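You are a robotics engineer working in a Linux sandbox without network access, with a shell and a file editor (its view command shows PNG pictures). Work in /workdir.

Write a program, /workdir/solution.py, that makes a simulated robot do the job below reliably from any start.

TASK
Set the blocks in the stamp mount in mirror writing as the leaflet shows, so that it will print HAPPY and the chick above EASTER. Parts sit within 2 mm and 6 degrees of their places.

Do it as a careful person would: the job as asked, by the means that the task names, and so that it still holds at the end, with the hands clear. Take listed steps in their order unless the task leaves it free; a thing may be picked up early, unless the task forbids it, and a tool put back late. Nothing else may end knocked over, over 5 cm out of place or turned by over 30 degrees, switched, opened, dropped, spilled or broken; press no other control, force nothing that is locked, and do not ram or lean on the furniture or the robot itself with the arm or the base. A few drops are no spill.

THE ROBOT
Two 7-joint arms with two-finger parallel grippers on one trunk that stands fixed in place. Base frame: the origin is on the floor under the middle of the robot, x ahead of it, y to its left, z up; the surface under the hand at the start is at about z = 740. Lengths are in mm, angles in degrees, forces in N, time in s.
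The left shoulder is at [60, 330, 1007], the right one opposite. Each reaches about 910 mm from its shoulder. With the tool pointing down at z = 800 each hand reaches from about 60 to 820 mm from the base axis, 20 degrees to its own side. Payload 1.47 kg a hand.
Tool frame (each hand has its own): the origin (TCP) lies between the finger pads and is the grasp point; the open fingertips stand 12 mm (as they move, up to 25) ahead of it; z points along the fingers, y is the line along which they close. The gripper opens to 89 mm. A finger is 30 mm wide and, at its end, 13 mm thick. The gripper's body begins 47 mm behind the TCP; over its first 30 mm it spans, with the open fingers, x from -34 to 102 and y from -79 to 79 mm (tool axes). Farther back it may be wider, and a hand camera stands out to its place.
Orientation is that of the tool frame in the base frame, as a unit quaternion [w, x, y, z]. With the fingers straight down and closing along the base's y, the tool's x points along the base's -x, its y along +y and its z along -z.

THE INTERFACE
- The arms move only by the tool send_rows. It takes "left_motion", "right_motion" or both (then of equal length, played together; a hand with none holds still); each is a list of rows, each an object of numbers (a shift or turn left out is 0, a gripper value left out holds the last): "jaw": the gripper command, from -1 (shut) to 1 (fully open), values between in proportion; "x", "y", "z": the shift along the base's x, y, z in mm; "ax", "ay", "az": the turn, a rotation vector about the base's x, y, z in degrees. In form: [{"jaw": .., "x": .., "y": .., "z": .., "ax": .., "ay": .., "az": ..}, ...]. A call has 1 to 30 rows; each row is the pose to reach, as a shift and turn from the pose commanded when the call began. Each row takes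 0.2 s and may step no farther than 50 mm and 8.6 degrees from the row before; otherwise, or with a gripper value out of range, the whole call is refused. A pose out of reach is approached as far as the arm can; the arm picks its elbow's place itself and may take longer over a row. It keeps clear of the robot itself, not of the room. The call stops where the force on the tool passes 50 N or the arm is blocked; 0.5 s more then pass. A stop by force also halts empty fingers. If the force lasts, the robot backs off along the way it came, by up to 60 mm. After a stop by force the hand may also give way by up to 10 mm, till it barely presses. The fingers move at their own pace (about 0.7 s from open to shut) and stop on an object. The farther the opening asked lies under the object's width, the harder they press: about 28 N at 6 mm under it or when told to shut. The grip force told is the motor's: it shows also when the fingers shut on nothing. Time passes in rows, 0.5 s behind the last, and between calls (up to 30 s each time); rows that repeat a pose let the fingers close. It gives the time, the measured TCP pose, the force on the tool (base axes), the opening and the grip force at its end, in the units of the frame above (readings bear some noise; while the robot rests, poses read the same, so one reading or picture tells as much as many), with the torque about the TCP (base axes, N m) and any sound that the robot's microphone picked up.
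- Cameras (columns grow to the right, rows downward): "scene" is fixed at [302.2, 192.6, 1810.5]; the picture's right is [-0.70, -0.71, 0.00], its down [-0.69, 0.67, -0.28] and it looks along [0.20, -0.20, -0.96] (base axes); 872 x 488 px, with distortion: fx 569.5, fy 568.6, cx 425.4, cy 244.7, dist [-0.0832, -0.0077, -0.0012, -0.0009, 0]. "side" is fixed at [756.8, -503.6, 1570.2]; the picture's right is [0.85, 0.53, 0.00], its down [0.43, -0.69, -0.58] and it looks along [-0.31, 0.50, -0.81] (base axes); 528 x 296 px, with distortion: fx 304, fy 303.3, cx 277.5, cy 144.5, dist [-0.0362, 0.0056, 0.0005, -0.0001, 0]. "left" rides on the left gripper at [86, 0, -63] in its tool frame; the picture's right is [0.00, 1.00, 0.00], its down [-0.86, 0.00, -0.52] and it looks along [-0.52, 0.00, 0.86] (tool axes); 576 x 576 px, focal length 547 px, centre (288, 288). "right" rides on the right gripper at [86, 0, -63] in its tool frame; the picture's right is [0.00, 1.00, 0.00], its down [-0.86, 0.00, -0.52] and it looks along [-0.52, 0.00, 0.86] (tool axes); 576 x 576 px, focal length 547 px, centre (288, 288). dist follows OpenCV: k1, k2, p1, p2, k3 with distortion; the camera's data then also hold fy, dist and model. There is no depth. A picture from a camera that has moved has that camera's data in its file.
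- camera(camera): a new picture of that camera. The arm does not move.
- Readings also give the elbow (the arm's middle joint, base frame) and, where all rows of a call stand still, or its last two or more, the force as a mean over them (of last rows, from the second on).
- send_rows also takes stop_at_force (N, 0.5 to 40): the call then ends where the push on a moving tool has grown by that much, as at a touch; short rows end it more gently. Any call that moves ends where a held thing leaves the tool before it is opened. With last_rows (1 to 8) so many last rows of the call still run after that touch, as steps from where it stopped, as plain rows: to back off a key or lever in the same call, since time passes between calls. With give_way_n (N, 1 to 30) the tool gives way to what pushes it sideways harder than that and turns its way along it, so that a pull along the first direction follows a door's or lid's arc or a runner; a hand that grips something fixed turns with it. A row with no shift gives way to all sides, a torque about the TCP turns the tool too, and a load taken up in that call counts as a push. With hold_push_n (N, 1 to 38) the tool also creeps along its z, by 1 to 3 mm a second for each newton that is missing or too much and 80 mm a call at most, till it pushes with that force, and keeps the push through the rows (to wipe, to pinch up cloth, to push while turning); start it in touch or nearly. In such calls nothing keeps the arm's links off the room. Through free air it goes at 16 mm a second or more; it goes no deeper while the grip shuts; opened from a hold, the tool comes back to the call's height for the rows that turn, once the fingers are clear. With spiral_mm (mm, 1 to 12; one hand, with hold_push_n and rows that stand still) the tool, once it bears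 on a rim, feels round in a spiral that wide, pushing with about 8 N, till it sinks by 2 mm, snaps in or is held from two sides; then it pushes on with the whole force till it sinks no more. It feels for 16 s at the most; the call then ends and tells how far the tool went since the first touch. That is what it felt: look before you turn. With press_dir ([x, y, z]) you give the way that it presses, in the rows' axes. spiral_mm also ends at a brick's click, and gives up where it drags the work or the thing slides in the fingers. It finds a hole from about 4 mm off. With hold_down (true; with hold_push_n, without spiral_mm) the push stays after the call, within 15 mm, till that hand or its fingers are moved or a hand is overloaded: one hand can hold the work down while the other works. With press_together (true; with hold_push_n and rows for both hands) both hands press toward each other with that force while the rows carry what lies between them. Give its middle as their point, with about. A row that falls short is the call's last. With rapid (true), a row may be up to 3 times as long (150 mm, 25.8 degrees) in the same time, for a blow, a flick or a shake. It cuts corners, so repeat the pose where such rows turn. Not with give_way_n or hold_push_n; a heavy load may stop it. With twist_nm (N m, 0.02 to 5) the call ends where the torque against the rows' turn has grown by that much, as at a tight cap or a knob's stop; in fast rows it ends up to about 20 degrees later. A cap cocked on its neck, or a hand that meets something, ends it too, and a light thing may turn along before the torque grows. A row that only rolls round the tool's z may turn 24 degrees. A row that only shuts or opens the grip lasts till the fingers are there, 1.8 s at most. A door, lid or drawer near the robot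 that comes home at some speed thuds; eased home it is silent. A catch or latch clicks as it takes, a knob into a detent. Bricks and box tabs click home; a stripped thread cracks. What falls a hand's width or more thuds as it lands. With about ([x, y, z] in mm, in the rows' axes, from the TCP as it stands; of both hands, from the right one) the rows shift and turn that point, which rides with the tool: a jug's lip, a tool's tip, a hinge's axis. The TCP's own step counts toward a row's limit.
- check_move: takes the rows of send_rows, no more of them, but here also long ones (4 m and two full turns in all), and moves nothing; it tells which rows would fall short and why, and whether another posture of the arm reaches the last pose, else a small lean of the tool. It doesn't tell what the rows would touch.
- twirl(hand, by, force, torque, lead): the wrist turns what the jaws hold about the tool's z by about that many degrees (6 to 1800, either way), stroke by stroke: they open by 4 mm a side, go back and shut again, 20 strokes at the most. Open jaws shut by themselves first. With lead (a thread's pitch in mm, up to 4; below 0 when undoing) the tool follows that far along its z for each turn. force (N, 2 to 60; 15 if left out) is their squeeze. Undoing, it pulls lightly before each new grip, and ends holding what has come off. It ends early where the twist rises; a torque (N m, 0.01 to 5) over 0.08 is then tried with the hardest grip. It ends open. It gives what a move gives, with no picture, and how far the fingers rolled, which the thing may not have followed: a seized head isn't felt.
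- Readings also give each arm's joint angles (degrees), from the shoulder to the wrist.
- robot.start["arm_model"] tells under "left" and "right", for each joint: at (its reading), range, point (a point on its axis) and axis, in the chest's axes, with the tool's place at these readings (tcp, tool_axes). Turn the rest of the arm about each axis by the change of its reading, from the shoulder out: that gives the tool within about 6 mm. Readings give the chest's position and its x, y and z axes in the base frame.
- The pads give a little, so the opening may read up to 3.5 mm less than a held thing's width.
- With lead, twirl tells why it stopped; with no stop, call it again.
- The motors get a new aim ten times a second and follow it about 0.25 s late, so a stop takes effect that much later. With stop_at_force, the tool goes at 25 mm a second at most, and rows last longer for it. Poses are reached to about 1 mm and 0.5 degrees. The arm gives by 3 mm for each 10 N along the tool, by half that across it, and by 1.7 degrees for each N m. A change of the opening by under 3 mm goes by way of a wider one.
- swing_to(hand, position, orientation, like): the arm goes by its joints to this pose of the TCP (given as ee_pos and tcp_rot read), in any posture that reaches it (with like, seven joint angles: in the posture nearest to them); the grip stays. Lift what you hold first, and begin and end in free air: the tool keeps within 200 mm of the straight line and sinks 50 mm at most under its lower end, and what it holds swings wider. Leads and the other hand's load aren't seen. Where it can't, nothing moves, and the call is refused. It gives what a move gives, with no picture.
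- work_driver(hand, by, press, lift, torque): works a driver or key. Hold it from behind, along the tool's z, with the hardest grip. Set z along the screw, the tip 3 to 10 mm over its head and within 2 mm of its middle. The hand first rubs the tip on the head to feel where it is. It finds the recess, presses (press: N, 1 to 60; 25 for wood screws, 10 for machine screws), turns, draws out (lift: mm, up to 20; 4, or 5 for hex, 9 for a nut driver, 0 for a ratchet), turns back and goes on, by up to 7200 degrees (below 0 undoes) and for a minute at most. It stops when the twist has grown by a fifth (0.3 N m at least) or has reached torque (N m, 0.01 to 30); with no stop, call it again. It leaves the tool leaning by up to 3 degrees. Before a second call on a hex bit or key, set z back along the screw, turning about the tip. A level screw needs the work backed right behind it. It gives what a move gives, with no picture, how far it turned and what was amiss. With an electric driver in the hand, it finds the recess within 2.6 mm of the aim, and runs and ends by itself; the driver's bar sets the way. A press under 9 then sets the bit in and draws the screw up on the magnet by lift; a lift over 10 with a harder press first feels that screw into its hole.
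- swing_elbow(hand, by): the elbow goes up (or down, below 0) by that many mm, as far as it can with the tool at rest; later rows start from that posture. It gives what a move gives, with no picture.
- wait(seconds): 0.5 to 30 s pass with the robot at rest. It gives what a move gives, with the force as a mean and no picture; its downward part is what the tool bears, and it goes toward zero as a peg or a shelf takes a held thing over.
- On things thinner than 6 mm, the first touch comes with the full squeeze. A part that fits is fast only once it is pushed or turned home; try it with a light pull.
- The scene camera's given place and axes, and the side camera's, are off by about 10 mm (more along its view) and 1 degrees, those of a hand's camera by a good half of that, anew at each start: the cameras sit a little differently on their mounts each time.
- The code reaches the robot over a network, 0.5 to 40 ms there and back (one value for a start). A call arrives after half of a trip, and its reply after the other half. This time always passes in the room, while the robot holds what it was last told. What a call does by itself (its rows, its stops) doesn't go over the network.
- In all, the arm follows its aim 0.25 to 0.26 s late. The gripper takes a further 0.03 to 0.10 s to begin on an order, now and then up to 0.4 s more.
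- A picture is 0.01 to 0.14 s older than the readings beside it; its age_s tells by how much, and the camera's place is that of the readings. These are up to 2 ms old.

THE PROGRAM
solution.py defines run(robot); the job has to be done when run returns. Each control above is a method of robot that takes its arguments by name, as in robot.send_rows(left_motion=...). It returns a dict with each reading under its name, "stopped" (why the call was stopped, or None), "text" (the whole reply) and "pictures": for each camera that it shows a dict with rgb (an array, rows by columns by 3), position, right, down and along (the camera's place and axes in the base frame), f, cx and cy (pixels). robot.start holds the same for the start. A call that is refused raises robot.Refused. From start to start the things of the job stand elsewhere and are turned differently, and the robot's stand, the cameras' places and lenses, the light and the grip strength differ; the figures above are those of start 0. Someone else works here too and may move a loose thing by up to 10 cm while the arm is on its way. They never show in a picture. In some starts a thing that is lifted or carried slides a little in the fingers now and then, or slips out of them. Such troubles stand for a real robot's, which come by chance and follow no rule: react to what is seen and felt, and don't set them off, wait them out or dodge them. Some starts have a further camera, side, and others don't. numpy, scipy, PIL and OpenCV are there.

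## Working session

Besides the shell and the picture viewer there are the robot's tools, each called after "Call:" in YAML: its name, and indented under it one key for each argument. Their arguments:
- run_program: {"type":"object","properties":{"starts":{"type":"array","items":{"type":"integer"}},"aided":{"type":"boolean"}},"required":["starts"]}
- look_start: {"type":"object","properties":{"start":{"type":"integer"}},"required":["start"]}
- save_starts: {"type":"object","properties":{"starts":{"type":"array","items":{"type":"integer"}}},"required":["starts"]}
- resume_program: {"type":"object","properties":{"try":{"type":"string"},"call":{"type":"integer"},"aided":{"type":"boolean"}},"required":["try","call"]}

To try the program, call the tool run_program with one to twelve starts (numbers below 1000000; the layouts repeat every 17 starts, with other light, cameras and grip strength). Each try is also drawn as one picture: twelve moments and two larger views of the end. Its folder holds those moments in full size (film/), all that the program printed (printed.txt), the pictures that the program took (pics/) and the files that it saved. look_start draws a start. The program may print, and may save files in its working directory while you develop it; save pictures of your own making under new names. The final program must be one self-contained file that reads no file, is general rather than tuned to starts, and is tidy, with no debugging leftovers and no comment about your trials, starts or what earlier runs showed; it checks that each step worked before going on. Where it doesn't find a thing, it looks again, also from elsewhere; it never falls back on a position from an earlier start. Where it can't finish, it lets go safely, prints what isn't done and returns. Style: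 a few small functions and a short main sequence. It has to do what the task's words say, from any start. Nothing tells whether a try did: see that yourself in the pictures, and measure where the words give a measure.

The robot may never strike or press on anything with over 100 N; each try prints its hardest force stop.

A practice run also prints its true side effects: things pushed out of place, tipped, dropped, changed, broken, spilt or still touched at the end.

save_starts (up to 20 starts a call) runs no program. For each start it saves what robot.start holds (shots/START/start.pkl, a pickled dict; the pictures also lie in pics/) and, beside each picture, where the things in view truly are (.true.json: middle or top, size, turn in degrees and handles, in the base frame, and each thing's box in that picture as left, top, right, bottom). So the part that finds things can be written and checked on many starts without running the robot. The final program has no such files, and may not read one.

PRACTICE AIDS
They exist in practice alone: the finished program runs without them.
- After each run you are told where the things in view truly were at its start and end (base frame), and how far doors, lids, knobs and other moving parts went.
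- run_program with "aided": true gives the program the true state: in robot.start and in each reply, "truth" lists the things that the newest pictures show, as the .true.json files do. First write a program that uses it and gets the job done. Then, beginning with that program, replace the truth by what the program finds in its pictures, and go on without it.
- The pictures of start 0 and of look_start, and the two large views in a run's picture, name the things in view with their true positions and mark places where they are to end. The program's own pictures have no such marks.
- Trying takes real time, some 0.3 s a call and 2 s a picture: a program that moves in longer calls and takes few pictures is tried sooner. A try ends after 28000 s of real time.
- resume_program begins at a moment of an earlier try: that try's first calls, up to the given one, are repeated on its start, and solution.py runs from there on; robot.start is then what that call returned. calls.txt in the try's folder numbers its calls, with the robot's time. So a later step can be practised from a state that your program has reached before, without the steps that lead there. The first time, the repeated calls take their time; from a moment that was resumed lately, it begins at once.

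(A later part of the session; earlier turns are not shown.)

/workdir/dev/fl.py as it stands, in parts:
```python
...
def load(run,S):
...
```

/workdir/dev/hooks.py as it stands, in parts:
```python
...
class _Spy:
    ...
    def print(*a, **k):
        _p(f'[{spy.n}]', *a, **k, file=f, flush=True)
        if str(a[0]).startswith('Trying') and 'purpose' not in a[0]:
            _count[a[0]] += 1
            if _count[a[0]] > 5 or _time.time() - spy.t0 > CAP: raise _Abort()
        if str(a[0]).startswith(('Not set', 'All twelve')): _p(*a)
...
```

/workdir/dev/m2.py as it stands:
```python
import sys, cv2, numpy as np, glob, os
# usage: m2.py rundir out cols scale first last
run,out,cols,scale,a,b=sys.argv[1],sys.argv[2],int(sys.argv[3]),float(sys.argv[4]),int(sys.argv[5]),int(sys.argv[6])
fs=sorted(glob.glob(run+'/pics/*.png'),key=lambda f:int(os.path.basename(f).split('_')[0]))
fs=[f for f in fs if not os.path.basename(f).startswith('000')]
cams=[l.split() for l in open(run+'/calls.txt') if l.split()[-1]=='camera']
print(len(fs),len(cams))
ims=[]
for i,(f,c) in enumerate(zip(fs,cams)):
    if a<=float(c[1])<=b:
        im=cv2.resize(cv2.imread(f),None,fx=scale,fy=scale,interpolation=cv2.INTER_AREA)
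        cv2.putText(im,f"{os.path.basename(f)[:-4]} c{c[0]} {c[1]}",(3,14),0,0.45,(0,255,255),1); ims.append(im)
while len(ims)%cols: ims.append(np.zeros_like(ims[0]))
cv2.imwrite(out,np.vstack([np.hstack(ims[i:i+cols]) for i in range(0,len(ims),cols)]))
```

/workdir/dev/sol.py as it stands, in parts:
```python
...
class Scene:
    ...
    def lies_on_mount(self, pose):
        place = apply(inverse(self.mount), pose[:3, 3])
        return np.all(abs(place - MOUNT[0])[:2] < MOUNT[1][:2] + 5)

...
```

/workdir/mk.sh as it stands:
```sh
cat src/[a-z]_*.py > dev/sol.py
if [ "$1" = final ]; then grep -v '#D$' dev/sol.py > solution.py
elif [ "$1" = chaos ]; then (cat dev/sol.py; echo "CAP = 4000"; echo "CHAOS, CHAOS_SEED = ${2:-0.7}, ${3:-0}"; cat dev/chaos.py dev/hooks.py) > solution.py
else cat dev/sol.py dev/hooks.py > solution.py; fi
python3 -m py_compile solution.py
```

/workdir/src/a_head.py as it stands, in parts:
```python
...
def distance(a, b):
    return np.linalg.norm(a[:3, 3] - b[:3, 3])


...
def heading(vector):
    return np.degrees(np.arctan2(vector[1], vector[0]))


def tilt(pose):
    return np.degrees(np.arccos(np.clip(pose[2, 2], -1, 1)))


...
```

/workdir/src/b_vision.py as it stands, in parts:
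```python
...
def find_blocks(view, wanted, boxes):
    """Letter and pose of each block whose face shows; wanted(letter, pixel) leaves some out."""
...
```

```bash
cd /workdir && for s in 28 29 31 43; do python3 dev/m2.py runs/020_start$s v/s$s.png 12 0.27 85 600; done; python3 -c "
import cv2
for s in (28,29,31,43): print(cv2.imread(f'v/s{s}.png').shape)"
```

```text
71 71
71 71
71 71
72 72
(780, 1872, 3)
(780, 1872, 3)
(780, 1872, 3)
(780, 1872, 3)
```

View /workdir/v/s28.png

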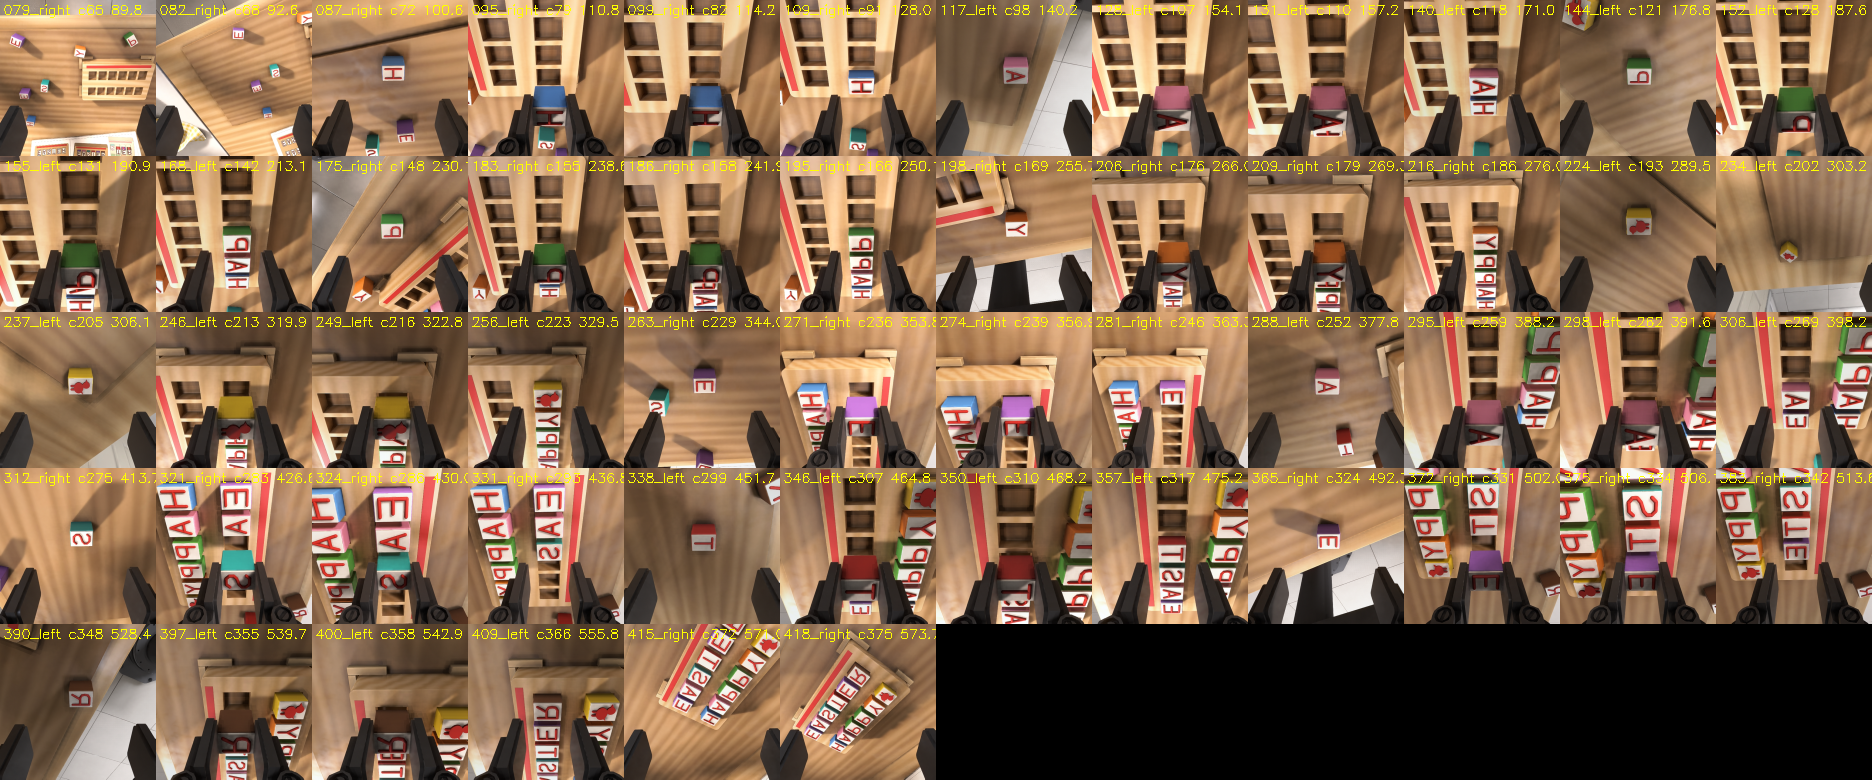

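View /workdir/v/s29.png

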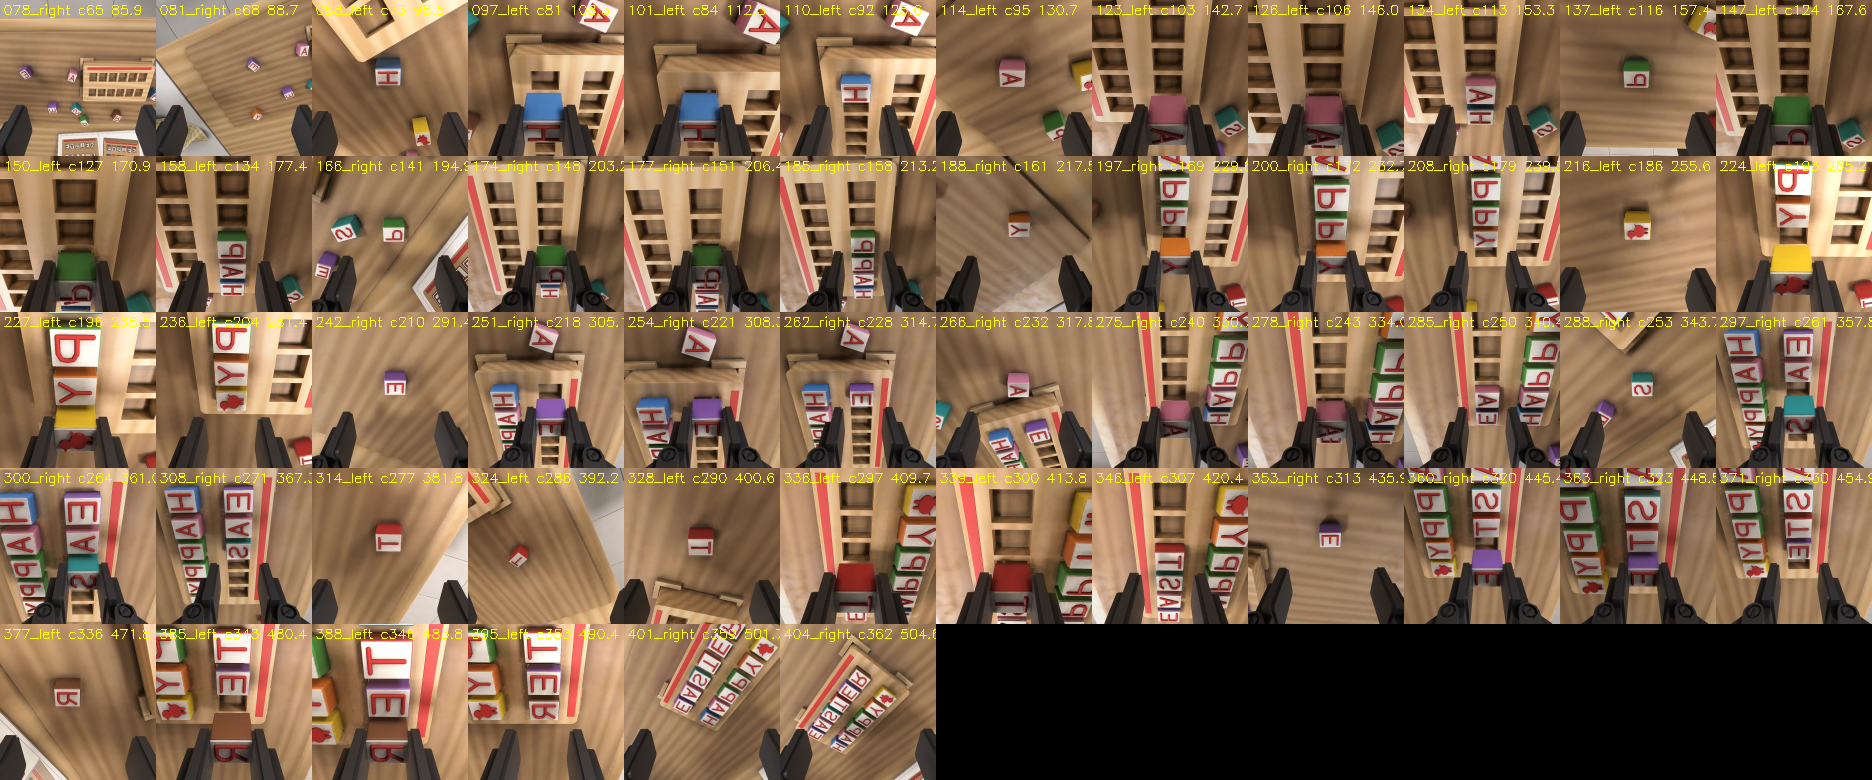

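```bash
cd /workdir && cat > dev/t_mv.py <<'E'
import sys; sys.path[:0]=['dev']; import solution as S, fl, numpy as np
np.set_printoptions(precision=0,suppress=True)
for s,L in ((28,'chick'),(29,'T'),(31,'A'),(43,'P')):
    F,get,m,cast=fl.load(f'runs/020_start{s}',S); sc=S.Scene(); sc.mount=sc.site=m
    out=[]
    for n in list(F)[15:]:
        v=get(n,70)
        for l,p in S.find_blocks(v,lambda l,px:l==L,[]):
            if not sc.lies_on_mount(p) and p[2,3]<775 and S.distance(p,v.pose)<330: out.append((n,p[:3,3],round(S.heading(p[:3,0])),round(S.tilt(p))))
    print(s,L,*out,sep='\n   ')
E
PYTHONPATH=. python3 dev/t_mv.py
```

```text
Traceback (most recent call last):
  File "/workdir/dev/t_mv.py", line 1, in <module>
    import sys; sys.path[:0]=['dev']; import solution as S, fl, numpy as np
                                      ^^^^^^^^^^^^^^^^^^^^^^^^^^^^^^^^^^^^^
  File "/workdir/solution.py", line 12, in <module>
    import cv2
ModuleNotFoundError: No module named 'cv2'
```

View /workdir/runs/020_start39/film.png

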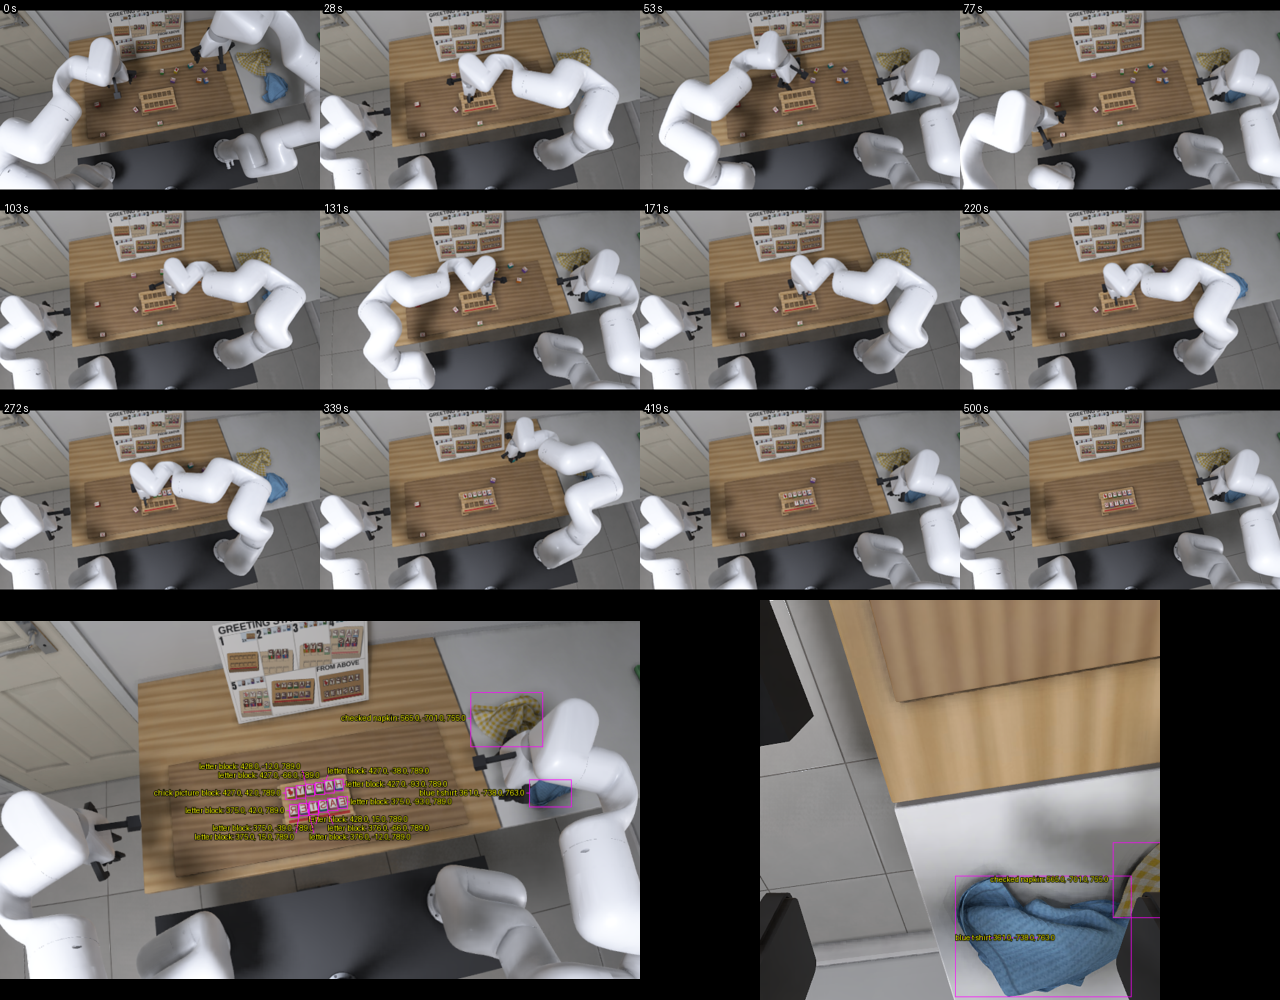

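```bash
cd /workdir && sed -i "s/sys.path\[:0\]=\['dev'\]/sys.path[:0]=['dev','.']/" dev/t_mv.py && python3 dev/t_mv.py; python3 dev/m2.py runs/020_start39 v/a.png 6 0.4 300 375; cmp solution.py runs/020_start39/solution.py && echo same
```

```text
28
   chick
   (193, array([704., 305., 763.]), 37, 0)
   (202, array([723., 357., 761.]), 40, 0)
   (205, array([723., 357., 762.]), 40, 0)
29
   T
   (277, array([464., 163., 762.]), -72, 0)
   (286, array([522., 165., 761.]), -73, 0)
   (290, array([521., 164., 762.]), -73, 0)
31
   A
   (99, array([586.,  45., 763.]), 107, 0)
   (108, array([604., -36., 763.]), 98, 0)
   (114, array([604., -36., 763.]), 98, 0)
   (243, array([413.,   3., 763.]), 40, 0)
43
   P
   (118, array([371.,  82., 764.]), 33, 0)
   (142, array([ 639., -189.,  762.]), 153, 0)
   (151, array([ 582., -202.,  762.]), 157, 0)
   (154, array([ 582., -202.,  762.]), 157, 0)
71 71
same
```

View /workdir/v/a.png

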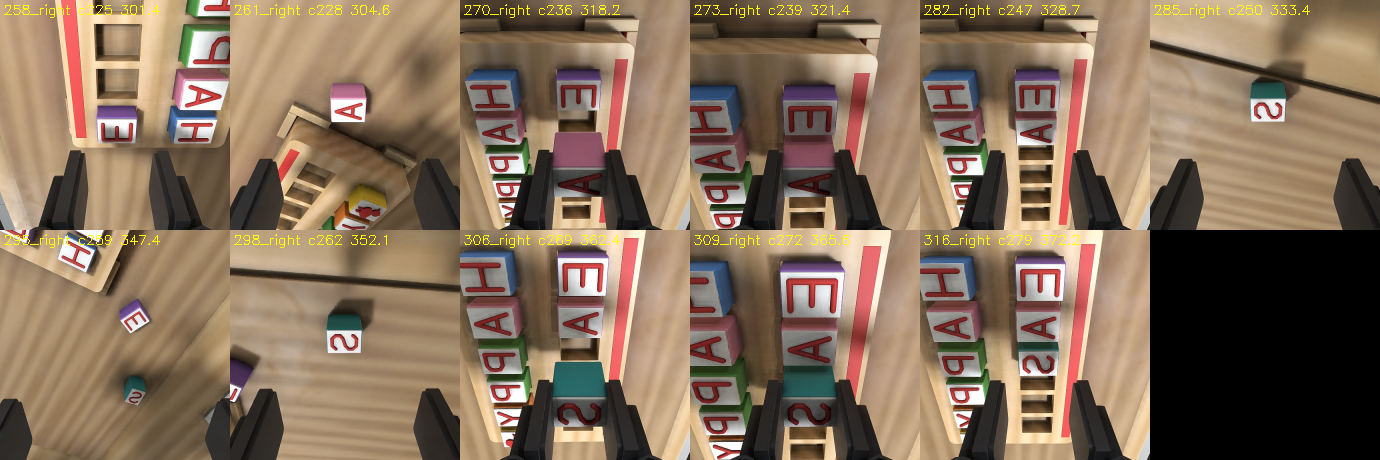

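Call:
run_program:
  starts: [26,19,20,23,24,17,22,1010]

```text
start 26: the program ran to its end; ended at 571 s after 383 calls; force stops 0; side effects: none; picture: runs/021_start26/film.png
truly, at the start (base frame, mm): letter block middle [406.0, -118.0, 764.0], turned 94.0 degrees; letter block middle [406.0, 154.0, 764.0], turned -149.0 degrees; letter block middle [639.0, -189.0, 764.0], turned 154.0 degrees; letter block middle [370.0, 81.0, 764.0], turned 32.0 degrees; letter block middle [545.0, -347.0, 764.0], turned 155.0 degrees; chick picture block middle [591.0, -32.0, 764.0], turned 69.0 degrees; letter block middle [640.0, -149.0, 764.0], turned 89.0 degrees; letter block middle [502.0, 104.0, 764.0], turned 48.0 degrees; letter block middle [485.0, -318.0, 764.0], turned -112.0 degrees; letter block middle [671.0, 124.0, 764.0], turned 0.0 degrees; letter block middle [463.0, -367.0, 764.0], turned 113.0 degrees; letter block middle [403.0, 278.0, 764.0], turned -179.0 degrees; stamp mount middle [500.0, -25.0, 767.0], turned -90.0 degrees; stamp parts board middle [530.0, -25.0, 748.0], turned -90.0 degrees; stamp leaflet middle [816.0, -140.0, 873.0], turned -90.0 degrees
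truly, at the end (base frame, mm): letter block middle [527.0, -93.0, 789.0], turned -90.0 degrees; letter block middle [527.0, -65.0, 789.0], turned -90.0 degrees; letter block middle [527.0, -11.0, 789.0], turned -90.0 degrees; letter block middle [527.0, -38.0, 789.0], turned -89.0 degrees; letter block middle [527.0, 16.0, 789.0], turned -89.0 degrees; chick picture block middle [527.0, 43.0, 789.0], turned -90.0 degrees; letter block middle [475.0, 15.0, 789.0], turned -90.0 degrees; letter block middle [475.0, -66.0, 789.0], turned -89.0 degrees; letter block middle [475.0, -38.0, 789.0], turned 89.0 degrees; letter block middle [475.0, -12.0, 789.0], turned -89.0 degrees; letter block middle [475.0, -93.0, 789.0], turned -90.0 degrees; letter block middle [475.0, 43.0, 789.0], turned -90.0 degrees; blue t-shirt middle [461.0, -738.0, 763.0]
Trying again, as P is not between the fingers.
All twelve blocks are set.

start 19: the program ran to its end; ended at 504 s after 376 calls; force stops 0; side effects: none; picture: runs/021_start19/film.png
truly, at the start (base frame, mm): letter block middle [358.0, -166.0, 764.0], turned 2.0 degrees; letter block middle [564.0, 218.0, 764.0], turned -7.0 degrees; letter block middle [519.0, -365.0, 764.0], turned -59.0 degrees; letter block middle [631.0, 37.0, 764.0], turned 168.0 degrees; letter block middle [542.0, -104.0, 764.0], turned 128.0 degrees; chick picture block middle [502.0, 262.0, 764.0], turned 66.0 degrees; letter block middle [552.0, -281.0, 764.0], turned -90.0 degrees; letter block middle [421.0, 63.0, 764.0], turned -88.0 degrees; letter block middle [328.0, -368.0, 764.0], turned 9.0 degrees; letter block middle [470.0, 73.0, 764.0], turned -100.0 degrees; letter block middle [601.0, -342.0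, 764.0], turned -70.0 degrees; letter block middle [610.0, -93.0, 764.0], turned -82.0 degrees; stamp mount middle [450.0, -75.0, 767.0], turned -90.0 degrees; stamp parts board middle [480.0, -75.0, 748.0], turned -90.0 degrees; stamp leaflet middle [799.0, 7.0, 873.0], turned -97.0 degrees
truly, at the end (base frame, mm): letter block middle [477.0, -142.0, 789.0], turned 90.0 degrees; letter block middle [477.0, -115.0, 789.0], turned -90.0 degrees; letter block middle [477.0, -88.0, 789.0], turned -89.0 degrees; letter block middle [477.0, -61.0, 789.0], turned -91.0 degrees; letter block middle [477.0, -35.0, 789.0], turned -90.0 degrees; chick picture block middle [477.0, -7.0, 789.0], turned -89.0 degrees; letter block middle [425.0, -34.0, 789.0], turned -90.0 degrees; letter block middle [425.0, -115.0, 789.0], turned -90.0 degrees; letter block middle [425.0, -88.0, 789.0], turned -90.0 degrees; letter block middle [425.0, -61.0, 789.0], turned -89.0 degrees; letter block middle [425.0, -142.0, 789.0], turned -89.0 degrees; letter block middle [425.0, -7.0, 789.0], turned -90.0 degrees; blue t-shirt middle [411.0, -788.0, 763.0]
Trying again, as A slipped out of the fingers.
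All twelve blocks are set.

start 20: the program ran to its end; ended at 538 s after 400 calls; force stops 0; side effects: none; picture: runs/021_start20/film.png
truly, at the start (base frame, mm): letter block middle [572.0, 137.0, 764.0], turned -127.0 degrees; letter block middle [351.0, 300.0, 764.0], turned -171.0 degrees; letter block middle [454.0, -206.0, 764.0], turned -74.0 degrees; letter block middle [554.0, 360.0, 764.0], turned 73.0 degrees; letter block middle [264.0, 62.0, 764.0], turned 129.0 degrees; chick picture block middle [361.0, 397.0, 764.0], turned -1.0 degrees; letter block middle [379.0, -226.0, 764.0], turned -175.0 degrees; letter block middle [291.0, 241.0, 764.0], turned -44.0 degrees; letter block middle [261.0, -57.0, 764.0], turned -50.0 degrees; letter block middle [473.0, 410.0, 764.0], turned -105.0 degrees; letter block middle [249.0, -1.0, 760.0], turned -133.0 degrees; letter block middle [243.0, 353.0, 756.0], turned -180.0 degrees; stamp mount middle [400.0, 75.0, 767.0], turned -90.0 degrees; stamp parts board middle [430.0, 75.0, 748.0], turned -90.0 degrees; stamp leaflet middle [767.0, 120.0, 873.0], turned -93.0 degrees
truly, at the end (base frame, mm): letter block middle [426.0, 7.0, 789.0], turned -90.0 degrees; letter block middle [374.0, 34.0, 789.0], turned -91.0 degrees; letter block middle [426.0, 88.0, 789.0], turned -90.0 degrees; letter block middle [427.0, 61.0, 789.0], turned -90.0 degrees; letter block middle [427.0, 114.0, 789.0], turned -90.0 degrees; chick picture block middle [427.0, 142.0, 789.0], turned -92.0 degrees; letter block middle [374.0, 7.0, 789.0], turned -90.0 degrees; letter block middle [427.0, 34.0, 789.0], turned -90.0 degrees; letter block middle [374.0, 61.0, 789.0], turned -90.0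 degrees; letter block middle [375.0, 88.0, 789.0], turned -90.0 degrees; letter block middle [375.0, 115.0, 789.0], turned -89.0 degrees; letter block middle [375.0, 142.0, 789.0], turned -90.0 degrees; blue t-shirt middle [360.0, -638.0, 763.0]; checked napkin middle [565.0, -601.0, 755.0]; stamp mount middle [400.0, 74.0, 767.0], turned -90.0 degrees
Trying again, as P slipped out of the fingers.
Trying again, as E slipped out of the fingers.
Trying again, as A slipped out of the fingers.
All twelve blocks are set.

start 23: the program ran to its end; ended at 585 s after 418 calls; force stops 0; side effects: none; picture: runs/021_start23/film.png
truly, at the start (base frame, mm): letter block middle [536.0, -151.0, 764.0], turned 37.0 degrees; letter block middle [534.0, 263.0, 764.0], turned 91.0 degrees; letter block middle [532.0, -247.0, 764.0], turned -134.0 degrees; letter block middle [242.0, 110.0, 756.0], turned 168.0 degrees; letter block middle [383.0, -200.0, 764.0], turned -62.0 degrees; chick picture block middle [349.0, 77.0, 764.0], turned 23.0 degrees; letter block middle [564.0, -29.0, 764.0], turned -92.0 degrees; letter block middle [274.0, 57.0, 764.0], turned -138.0 degrees; letter block middle [244.0, -78.0, 759.0], turned 106.0 degrees; letter block middle [543.0, 43.0, 764.0], turned 4.0 degrees; letter block middle [592.0, -170.0, 764.0], turned -1.0 degrees; letter block middle [276.0, -178.0, 764.0], turned -175.0 degrees; stamp mount middle [400.0, -75.0, 767.0], turned -90.0 degrees; stamp parts board middle [430.0, -75.0, 748.0], turned -90.0 degrees; stamp leaflet middle [744.0, -116.0, 873.0], turned -93.0 degrees
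truly, at the end (base frame, mm): letter block middle [427.0, -142.0, 789.0], turned 91.0 degrees; letter block middle [427.0, -115.0, 789.0], turned -90.0 degrees; letter block middle [427.0, -87.0, 789.0], turned -89.0 degrees; letter block middle [427.0, -61.0, 789.0], turned -90.0 degrees; letter block middle [426.0, -33.0, 789.0], turned -90.0 degrees; chick picture block middle [426.0, -6.0, 789.0], turned -89.0 degrees; letter block middle [375.0, -142.0, 789.0], turned -89.0 degrees; letter block middle [375.0, -114.0, 789.0], turned -90.0 degrees; letter block middle [375.0, -88.0, 789.0], turned -89.0 degrees; letter block middle [374.0, -61.0, 789.0], turned -90.0 degrees; letter block middle [374.0, -33.0, 789.0], turned -90.0 degrees; letter block middle [374.0, -7.0, 789.0], turned -90.0 degrees; blue t-shirt middle [361.0, -788.0, 763.0]; stamp mount middle [400.0, -74.0, 767.0], turned -90.0 degrees
Trying again, as chick is not between the fingers.
Trying again, as A slipped out of the fingers.
Trying again, as R slipped out of the fingers.
All twelve blocks are set.

start 24: the program ran to its end; ended at 484 s after 362 calls; force stops 0; side effects: none; picture: runs/021_start24/film.png
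truly, at the start (base frame, mm): letter block middle [549.0, -363.0, 764.0], turned -167.0 degrees; letter block middle [501.0, -137.0, 764.0], turned 135.0 degrees; letter block middle [466.0, -223.0, 764.0], turned 1.0 degrees; letter block middle [471.0, 269.0, 764.0], turned 11.0 degrees; letter block middle [271.0, 54.0, 764.0], turned -103.0 degrees; chick picture block middle [503.0, 3.0, 764.0], turned -50.0 degrees; letter block middle [592.0, -11.0, 764.0], turned -151.0 degrees; letter block middle [503.0, 214.0, 764.0], turned 51.0 degrees; letter block middle [487.0, -308.0, 764.0], turned 3.0 degrees; letter block middle [557.0, 126.0, 764.0], turned 162.0 degrees; letter block middle [371.0, -354.0, 764.0], turned 36.0 degrees; letter block middle [620.0, 80.0, 756.0], turned 81.0 degrees; stamp mount middle [400.0, -75.0, 767.0], turned -90.0 degrees; stamp parts board middle [430.0, -75.0, 748.0], turned -90.0 degrees; stamp leaflet middle [752.0, -20.0, 873.0], turned -88.0 degrees
truly, at the end (base frame, mm): letter block middle [427.0, -143.0, 789.0], turned 90.0 degrees; letter block middle [427.0, -115.0, 789.0], turned -90.0 degrees; letter block middle [427.0, -88.0, 789.0], turned -90.0 degrees; letter block middle [427.0, -62.0, 789.0], turned -90.0 degrees; letter block middle [427.0, -35.0, 789.0], turned -90.0 degrees; chick picture block middle [427.0, -7.0, 789.0], turned -91.0 degrees; letter block middle [375.0, -35.0, 789.0], turned -90.0 degrees; letter block middle [375.0, -116.0, 789.0], turned -90.0 degrees; letter block middle [375.0, -88.0, 789.0], turned -90.0 degrees; letter block middle [375.0, -62.0, 789.0], turned -90.0 degrees; letter block middle [375.0, -142.0, 789.0], turned -91.0 degrees; letter block middle [375.0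, -7.0, 789.0], turned -90.0 degrees; blue t-shirt middle [360.0, -788.0, 763.0]; stamp mount middle [400.0, -75.0, 767.0], turned -90.0 degrees
All twelve blocks are set.

start 17: the program ran to its end; ended at 480 s after 347 calls; force stops 0; side effects: none; picture: runs/021_start17/film.png
truly, at the start (base frame, mm): letter block middle [649.0, 40.0, 764.0], turned 15.0 degrees; letter block middle [651.0, 197.0, 764.0], turned -146.0 degrees; letter block middle [382.0, 21.0, 764.0], turned 82.0 degrees; letter block middle [603.0, 363.0, 764.0], turned -49.0 degrees; letter block middle [601.0, 39.0, 764.0], turned -28.0 degrees; chick picture block middle [540.0, -102.0, 764.0], turned -92.0 degrees; letter block middle [346.0, -100.0, 756.0], turned 169.0 degrees; letter block middle [501.0, 224.0, 764.0], turned -60.0 degrees; letter block middle [618.0, -172.0, 764.0], turned 17.0 degrees; letter block middle [394.0, 68.0, 764.0], turned 51.0 degrees; letter block middle [665.0, -297.0, 764.0], turned 117.0 degrees; letter block middle [692.0, 216.0, 764.0], turned -4.0 degrees; stamp mount middle [500.0, 25.0, 767.0], turned -90.0 degrees; stamp parts board middle [530.0, 25.0, 748.0], turned -90.0 degrees
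truly, at the end (base frame, mm): letter block middle [527.0, -43.0, 789.0], turned -91.0 degrees; letter block middle [475.0, -16.0, 789.0], turned -90.0 degrees; letter block middle [527.0, 38.0, 789.0], turned -90.0 degrees; letter block middle [527.0, 11.0, 789.0], turned -90.0 degrees; letter block middle [527.0, 65.0, 789.0], turned -90.0 degrees; chick picture block middle [527.0, 92.0, 789.0], turned -89.0 degrees; letter block middle [476.0, 65.0, 789.0], turned -90.0 degrees; letter block middle [527.0, -16.0, 789.0], turned -90.0 degrees; letter block middle [475.0, 11.0, 789.0], turned -89.0 degrees; letter block middle [475.0, 38.0, 789.0], turned -90.0 degrees; letter block middle [475.0, -43.0, 789.0], turned -91.0 degrees; letter block middle [475.0, 92.0, 789.0], turned -89.0 degrees; blue t-shirt middle [460.0, -688.0, 763.0]
All twelve blocks are set.

start 22: the program ran to its end; ended at 517 s after 369 calls; force stops 0; side effects: none; picture: runs/021_start22/film.png
truly, at the start (base frame, mm): letter block middle [471.0, -326.0, 764.0], turned -87.0 degrees; letter block middle [583.0, 89.0, 764.0], turned -6.0 degrees; letter block middle [575.0, -81.0, 764.0], turned 79.0 degrees; letter block middle [269.0, -11.0, 764.0], turned -178.0 degrees; letter block middle [480.0, -285.0, 764.0], turned -22.0 degrees; chick picture block middle [566.0, -167.0, 764.0], turned 51.0 degrees; letter block middle [541.0, -337.0, 764.0], turned 123.0 degrees; letter block middle [369.0, 108.0, 764.0], turned 120.0 degrees; letter block middle [585.0, -260.0, 764.0], turned -165.0 degrees; letter block middle [440.0, 320.0, 764.0], turned 3.0 degrees; letter block middle [508.0, -134.0, 764.0], turned 152.0 degrees; letter block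 middle [262.0, 303.0, 764.0], turned 176.0 degrees; stamp mount middle [400.0, -25.0, 767.0], turned -90.0 degrees; stamp parts board middle [430.0, -25.0, 748.0], turned -90.0 degrees; stamp leaflet middle [803.0, -41.0, 873.0], turned -89.0 degrees
truly, at the end (base frame, mm): letter block middle [427.0, -93.0, 789.0], turned -90.0 degrees; letter block middle [427.0, -66.0, 789.0], turned -90.0 degrees; letter block middle [427.0, -39.0, 789.0], turned -90.0 degrees; letter block middle [427.0, -11.0, 789.0], turned -90.0 degrees; letter block middle [427.0, 16.0, 789.0], turned -90.0 degrees; chick picture block middle [427.0, 43.0, 789.0], turned -91.0 degrees; letter block middle [375.0, -93.0, 789.0], turned -90.0 degrees; letter block middle [375.0, -66.0, 789.0], turned -90.0 degrees; letter block middle [375.0, -38.0, 789.0], turned 90.0 degrees; letter block middle [375.0, -12.0, 789.0], turned -90.0 degrees; letter block middle [375.0, 16.0, 789.0], turned -90.0 degrees; letter block middle [375.0, 43.0, 789.0], turned -89.0 degrees; blue t-shirt middle [361.0, -738.0, 763.0]; checked napkin middle [565.0, -701.0, 755.0]
Trying again, as H slipped out of the fingers.
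Trying again, as E is not between the fingers.
All twelve blocks are set.

start 1010: the program ran to its end; ended at 575 s after 411 calls; force stops 0; side effects: none; picture: runs/021_start1010/film.png
truly, at the start (base frame, mm): letter block middle [549.0, -363.0, 764.0], turned -167.0 degrees; letter block middle [501.0, -137.0, 764.0], turned 135.0 degrees; letter block middle [466.0, -223.0, 764.0], turned 1.0 degrees; letter block middle [471.0, 269.0, 764.0], turned 11.0 degrees; letter block middle [271.0, 54.0, 764.0], turned -103.0 degrees; chick picture block middle [503.0, 3.0, 764.0], turned -50.0 degrees; letter block middle [592.0, -11.0, 764.0], turned -151.0 degrees; letter block middle [503.0, 214.0, 764.0], turned 51.0 degrees; letter block middle [487.0, -308.0, 764.0], turned 3.0 degrees; letter block middle [557.0, 126.0, 764.0], turned 162.0 degrees; letter block middle [371.0, -354.0, 764.0], turned 36.0 degrees; letter block middle [620.0, 80.0, 756.0], turned 81.0 degrees; stamp mount middle [400.0, -75.0, 767.0], turned -90.0 degrees; stamp parts board middle [430.0, -75.0, 748.0], turned -90.0 degrees; stamp leaflet middle [752.0, -20.0, 873.0], turned -88.0 degrees
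truly, at the end (base frame, mm): letter block middle [428.0, -141.0, 789.0], turned -90.0 degrees; letter block middle [428.0, -115.0, 789.0], turned -89.0 degrees; letter block middle [428.0, -88.0, 789.0], turned -90.0 degrees; letter block middle [428.0, -60.0, 789.0], turned -90.0 degrees; letter block middle [427.0, -34.0, 789.0], turned -89.0 degrees; chick picture block middle [427.0, -7.0, 789.0], turned -90.0 degrees; letter block middle [375.0, -34.0, 789.0], turned -89.0 degrees; letter block middle [376.0, -115.0, 789.0], turned -90.0 degrees; letter block middle [375.0, -87.0, 789.0], turned 90.0 degrees; letter block middle [375.0, -60.0, 789.0], turned -90.0 degrees; letter block middle [376.0, -142.0, 789.0], turned -89.0 degrees; letter block middle [376.0, -7.0, 789.0], turned -90.0 degrees; blue t-shirt middle [361.0, -788.0, 763.0]; stamp mount middle [401.0, -74.0, 767.0], turned -90.0 degrees
Trying again, as A is not between the fingers.
Trying again, as something lies on pocket 9.
All twelve blocks are set.
```

```bash
cd /workdir; python3 dev/m2.py runs/021_start1010 v/a.png 8 0.36 330 490; python3 dev/m2.py runs/021_start23 v/b.png 12 0.27 85 600
```

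```text
74 74
77 77
```

View /workdir/v/a.png

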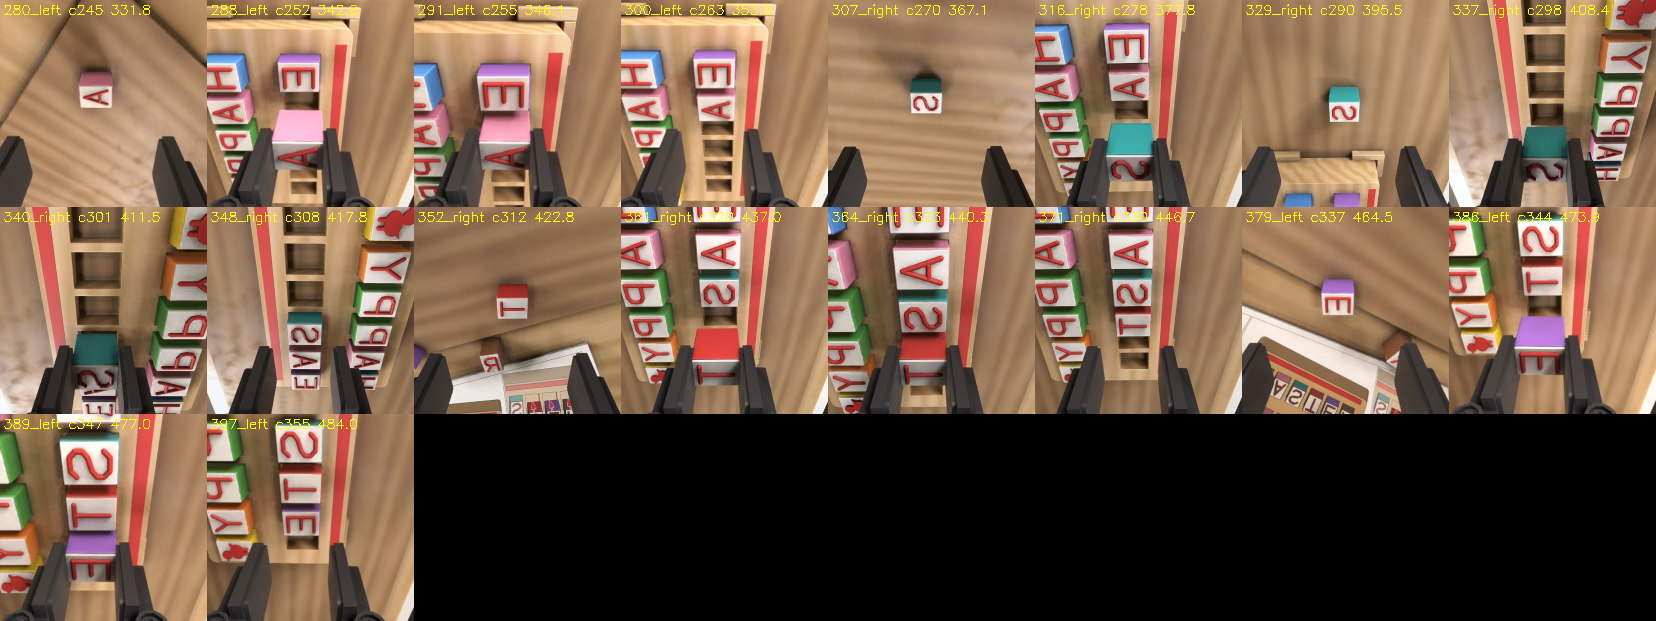

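View /workdir/v/b.png

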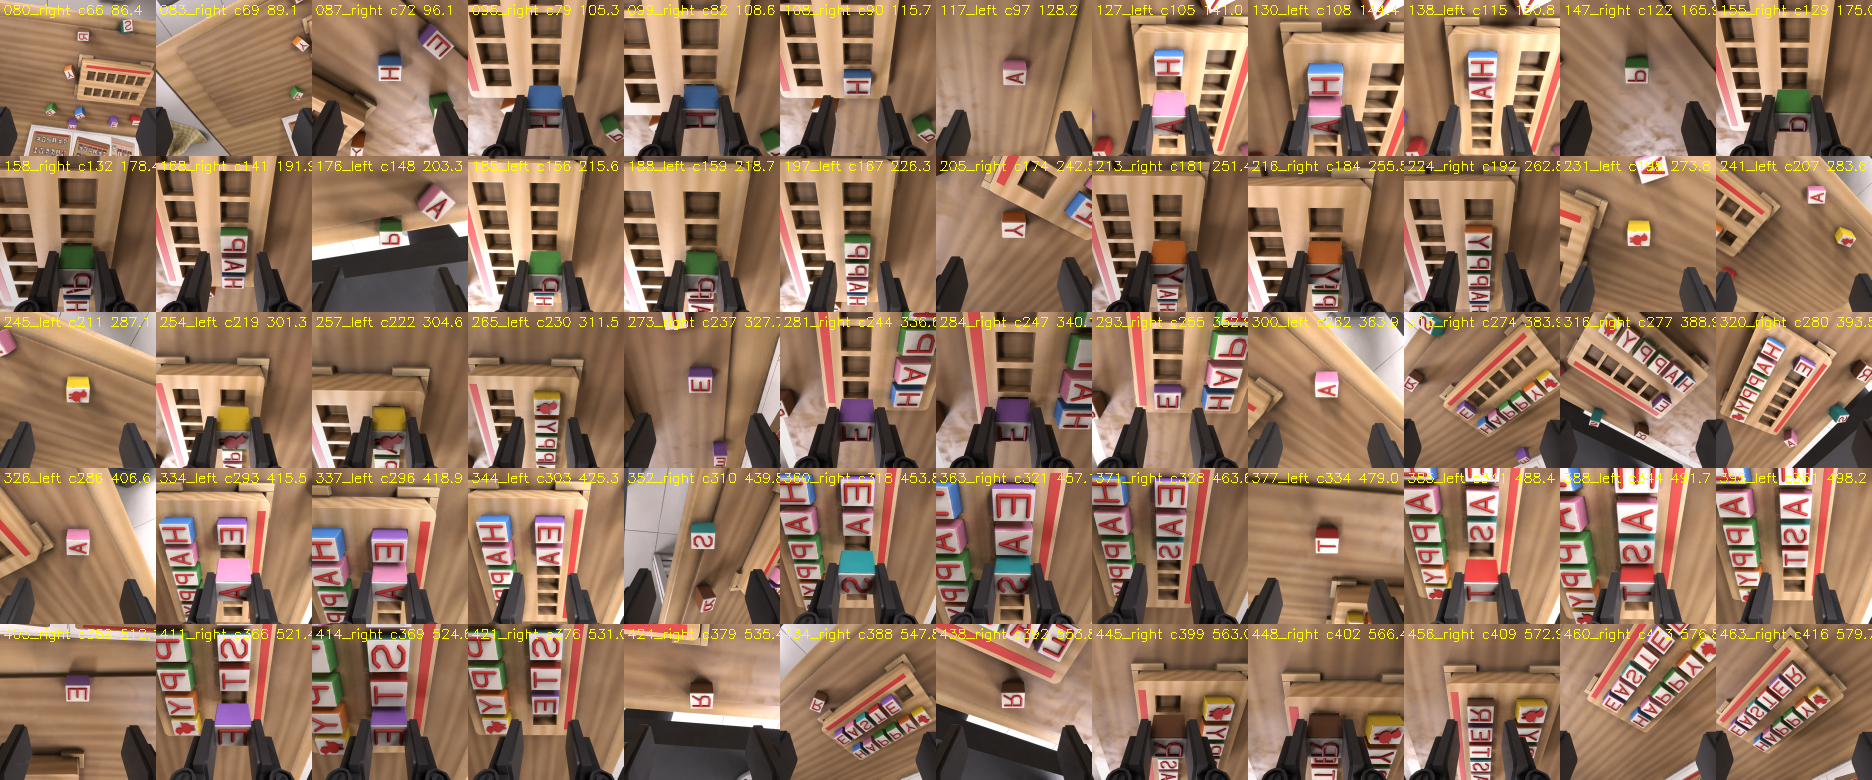

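```bash
cd /workdir && cp solution.py dev/final_020.py && cp -r src src_v7 && cat dev/chaos.py && sh mk.sh chaos 0.55 7
```

```text
# ---- chaos: let blocks fall over the mount on purpose (aided practice only)
TRIES, STEPS = 14, 200
_insert = insert
_rng, _dropped = None, Counter()
def insert(arm, scene, k, seat):
    global _rng
    if _rng is None:
        _rng = np.random.default_rng(int(abs(arm.robot.start['left_ee_pos'][0]) * 10) + CHAOS_SEED)
    if _dropped[k] < 1 and _rng.random() < CHAOS:
        _dropped[k] += 1
        above = seat @ inverse(arm.load.hold)
        goal = shift(z=carry_height(scene) - above[2, 3]) @ above
        path = [arm.within_reach(p) for p in arm.path_to(goal, 30)]
        near = [i for i, p in enumerate(path) if np.all(abs(apply(inverse(scene.mount), p[:3, 3])[:2]) < [80, 115])]
        i = int(_rng.choice(near))
        width, letter, arm.load = arm.load.grasp.width, arm.load.letter, None
        path = path[:i + 1]
        if len(path) > 20:
            arm.follow(path[:-10]); path = path[-10:]
        steps = [np.r_[p[:3, 3] - arm.aim[:3, 3], turn_between(arm.aim, p)] for p in path + [path[-1]] * 2]
        rows = [dict(zip(("x", "y", "z", "ax", "ay", "az"), map(float, s))) for s in steps]
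        rows[max(len(path) - 2, 0)]["jaw"] = (width + 8) / 44.5 - 1
        arm.read(arm.robot.send_rows(**{arm.side + "_motion": rows})); arm.aim = path[-1]
        arm.robot.wait(seconds=1.0)
        truth = arm.robot.camera(camera="scene").get("truth")
        things = truth["things"] if isinstance(truth, dict) else truth
        near = sorted((t for t in things if "block" in t["name"] and (t["tilt"] or t["centre"][2] != 789)), key=lambda t: np.linalg.norm(np.array(t["centre"][:2]) - arm.pose[:2, 3]))
        print("CHAOS", letter, arm.pose[:3, 3], near and (near[0]["centre"], near[0]["yaw"], near[0]["tilt"]))
        raise Trouble(f"{letter} was dropped on purpose")
    return _insert(arm, scene, k, seat)
```

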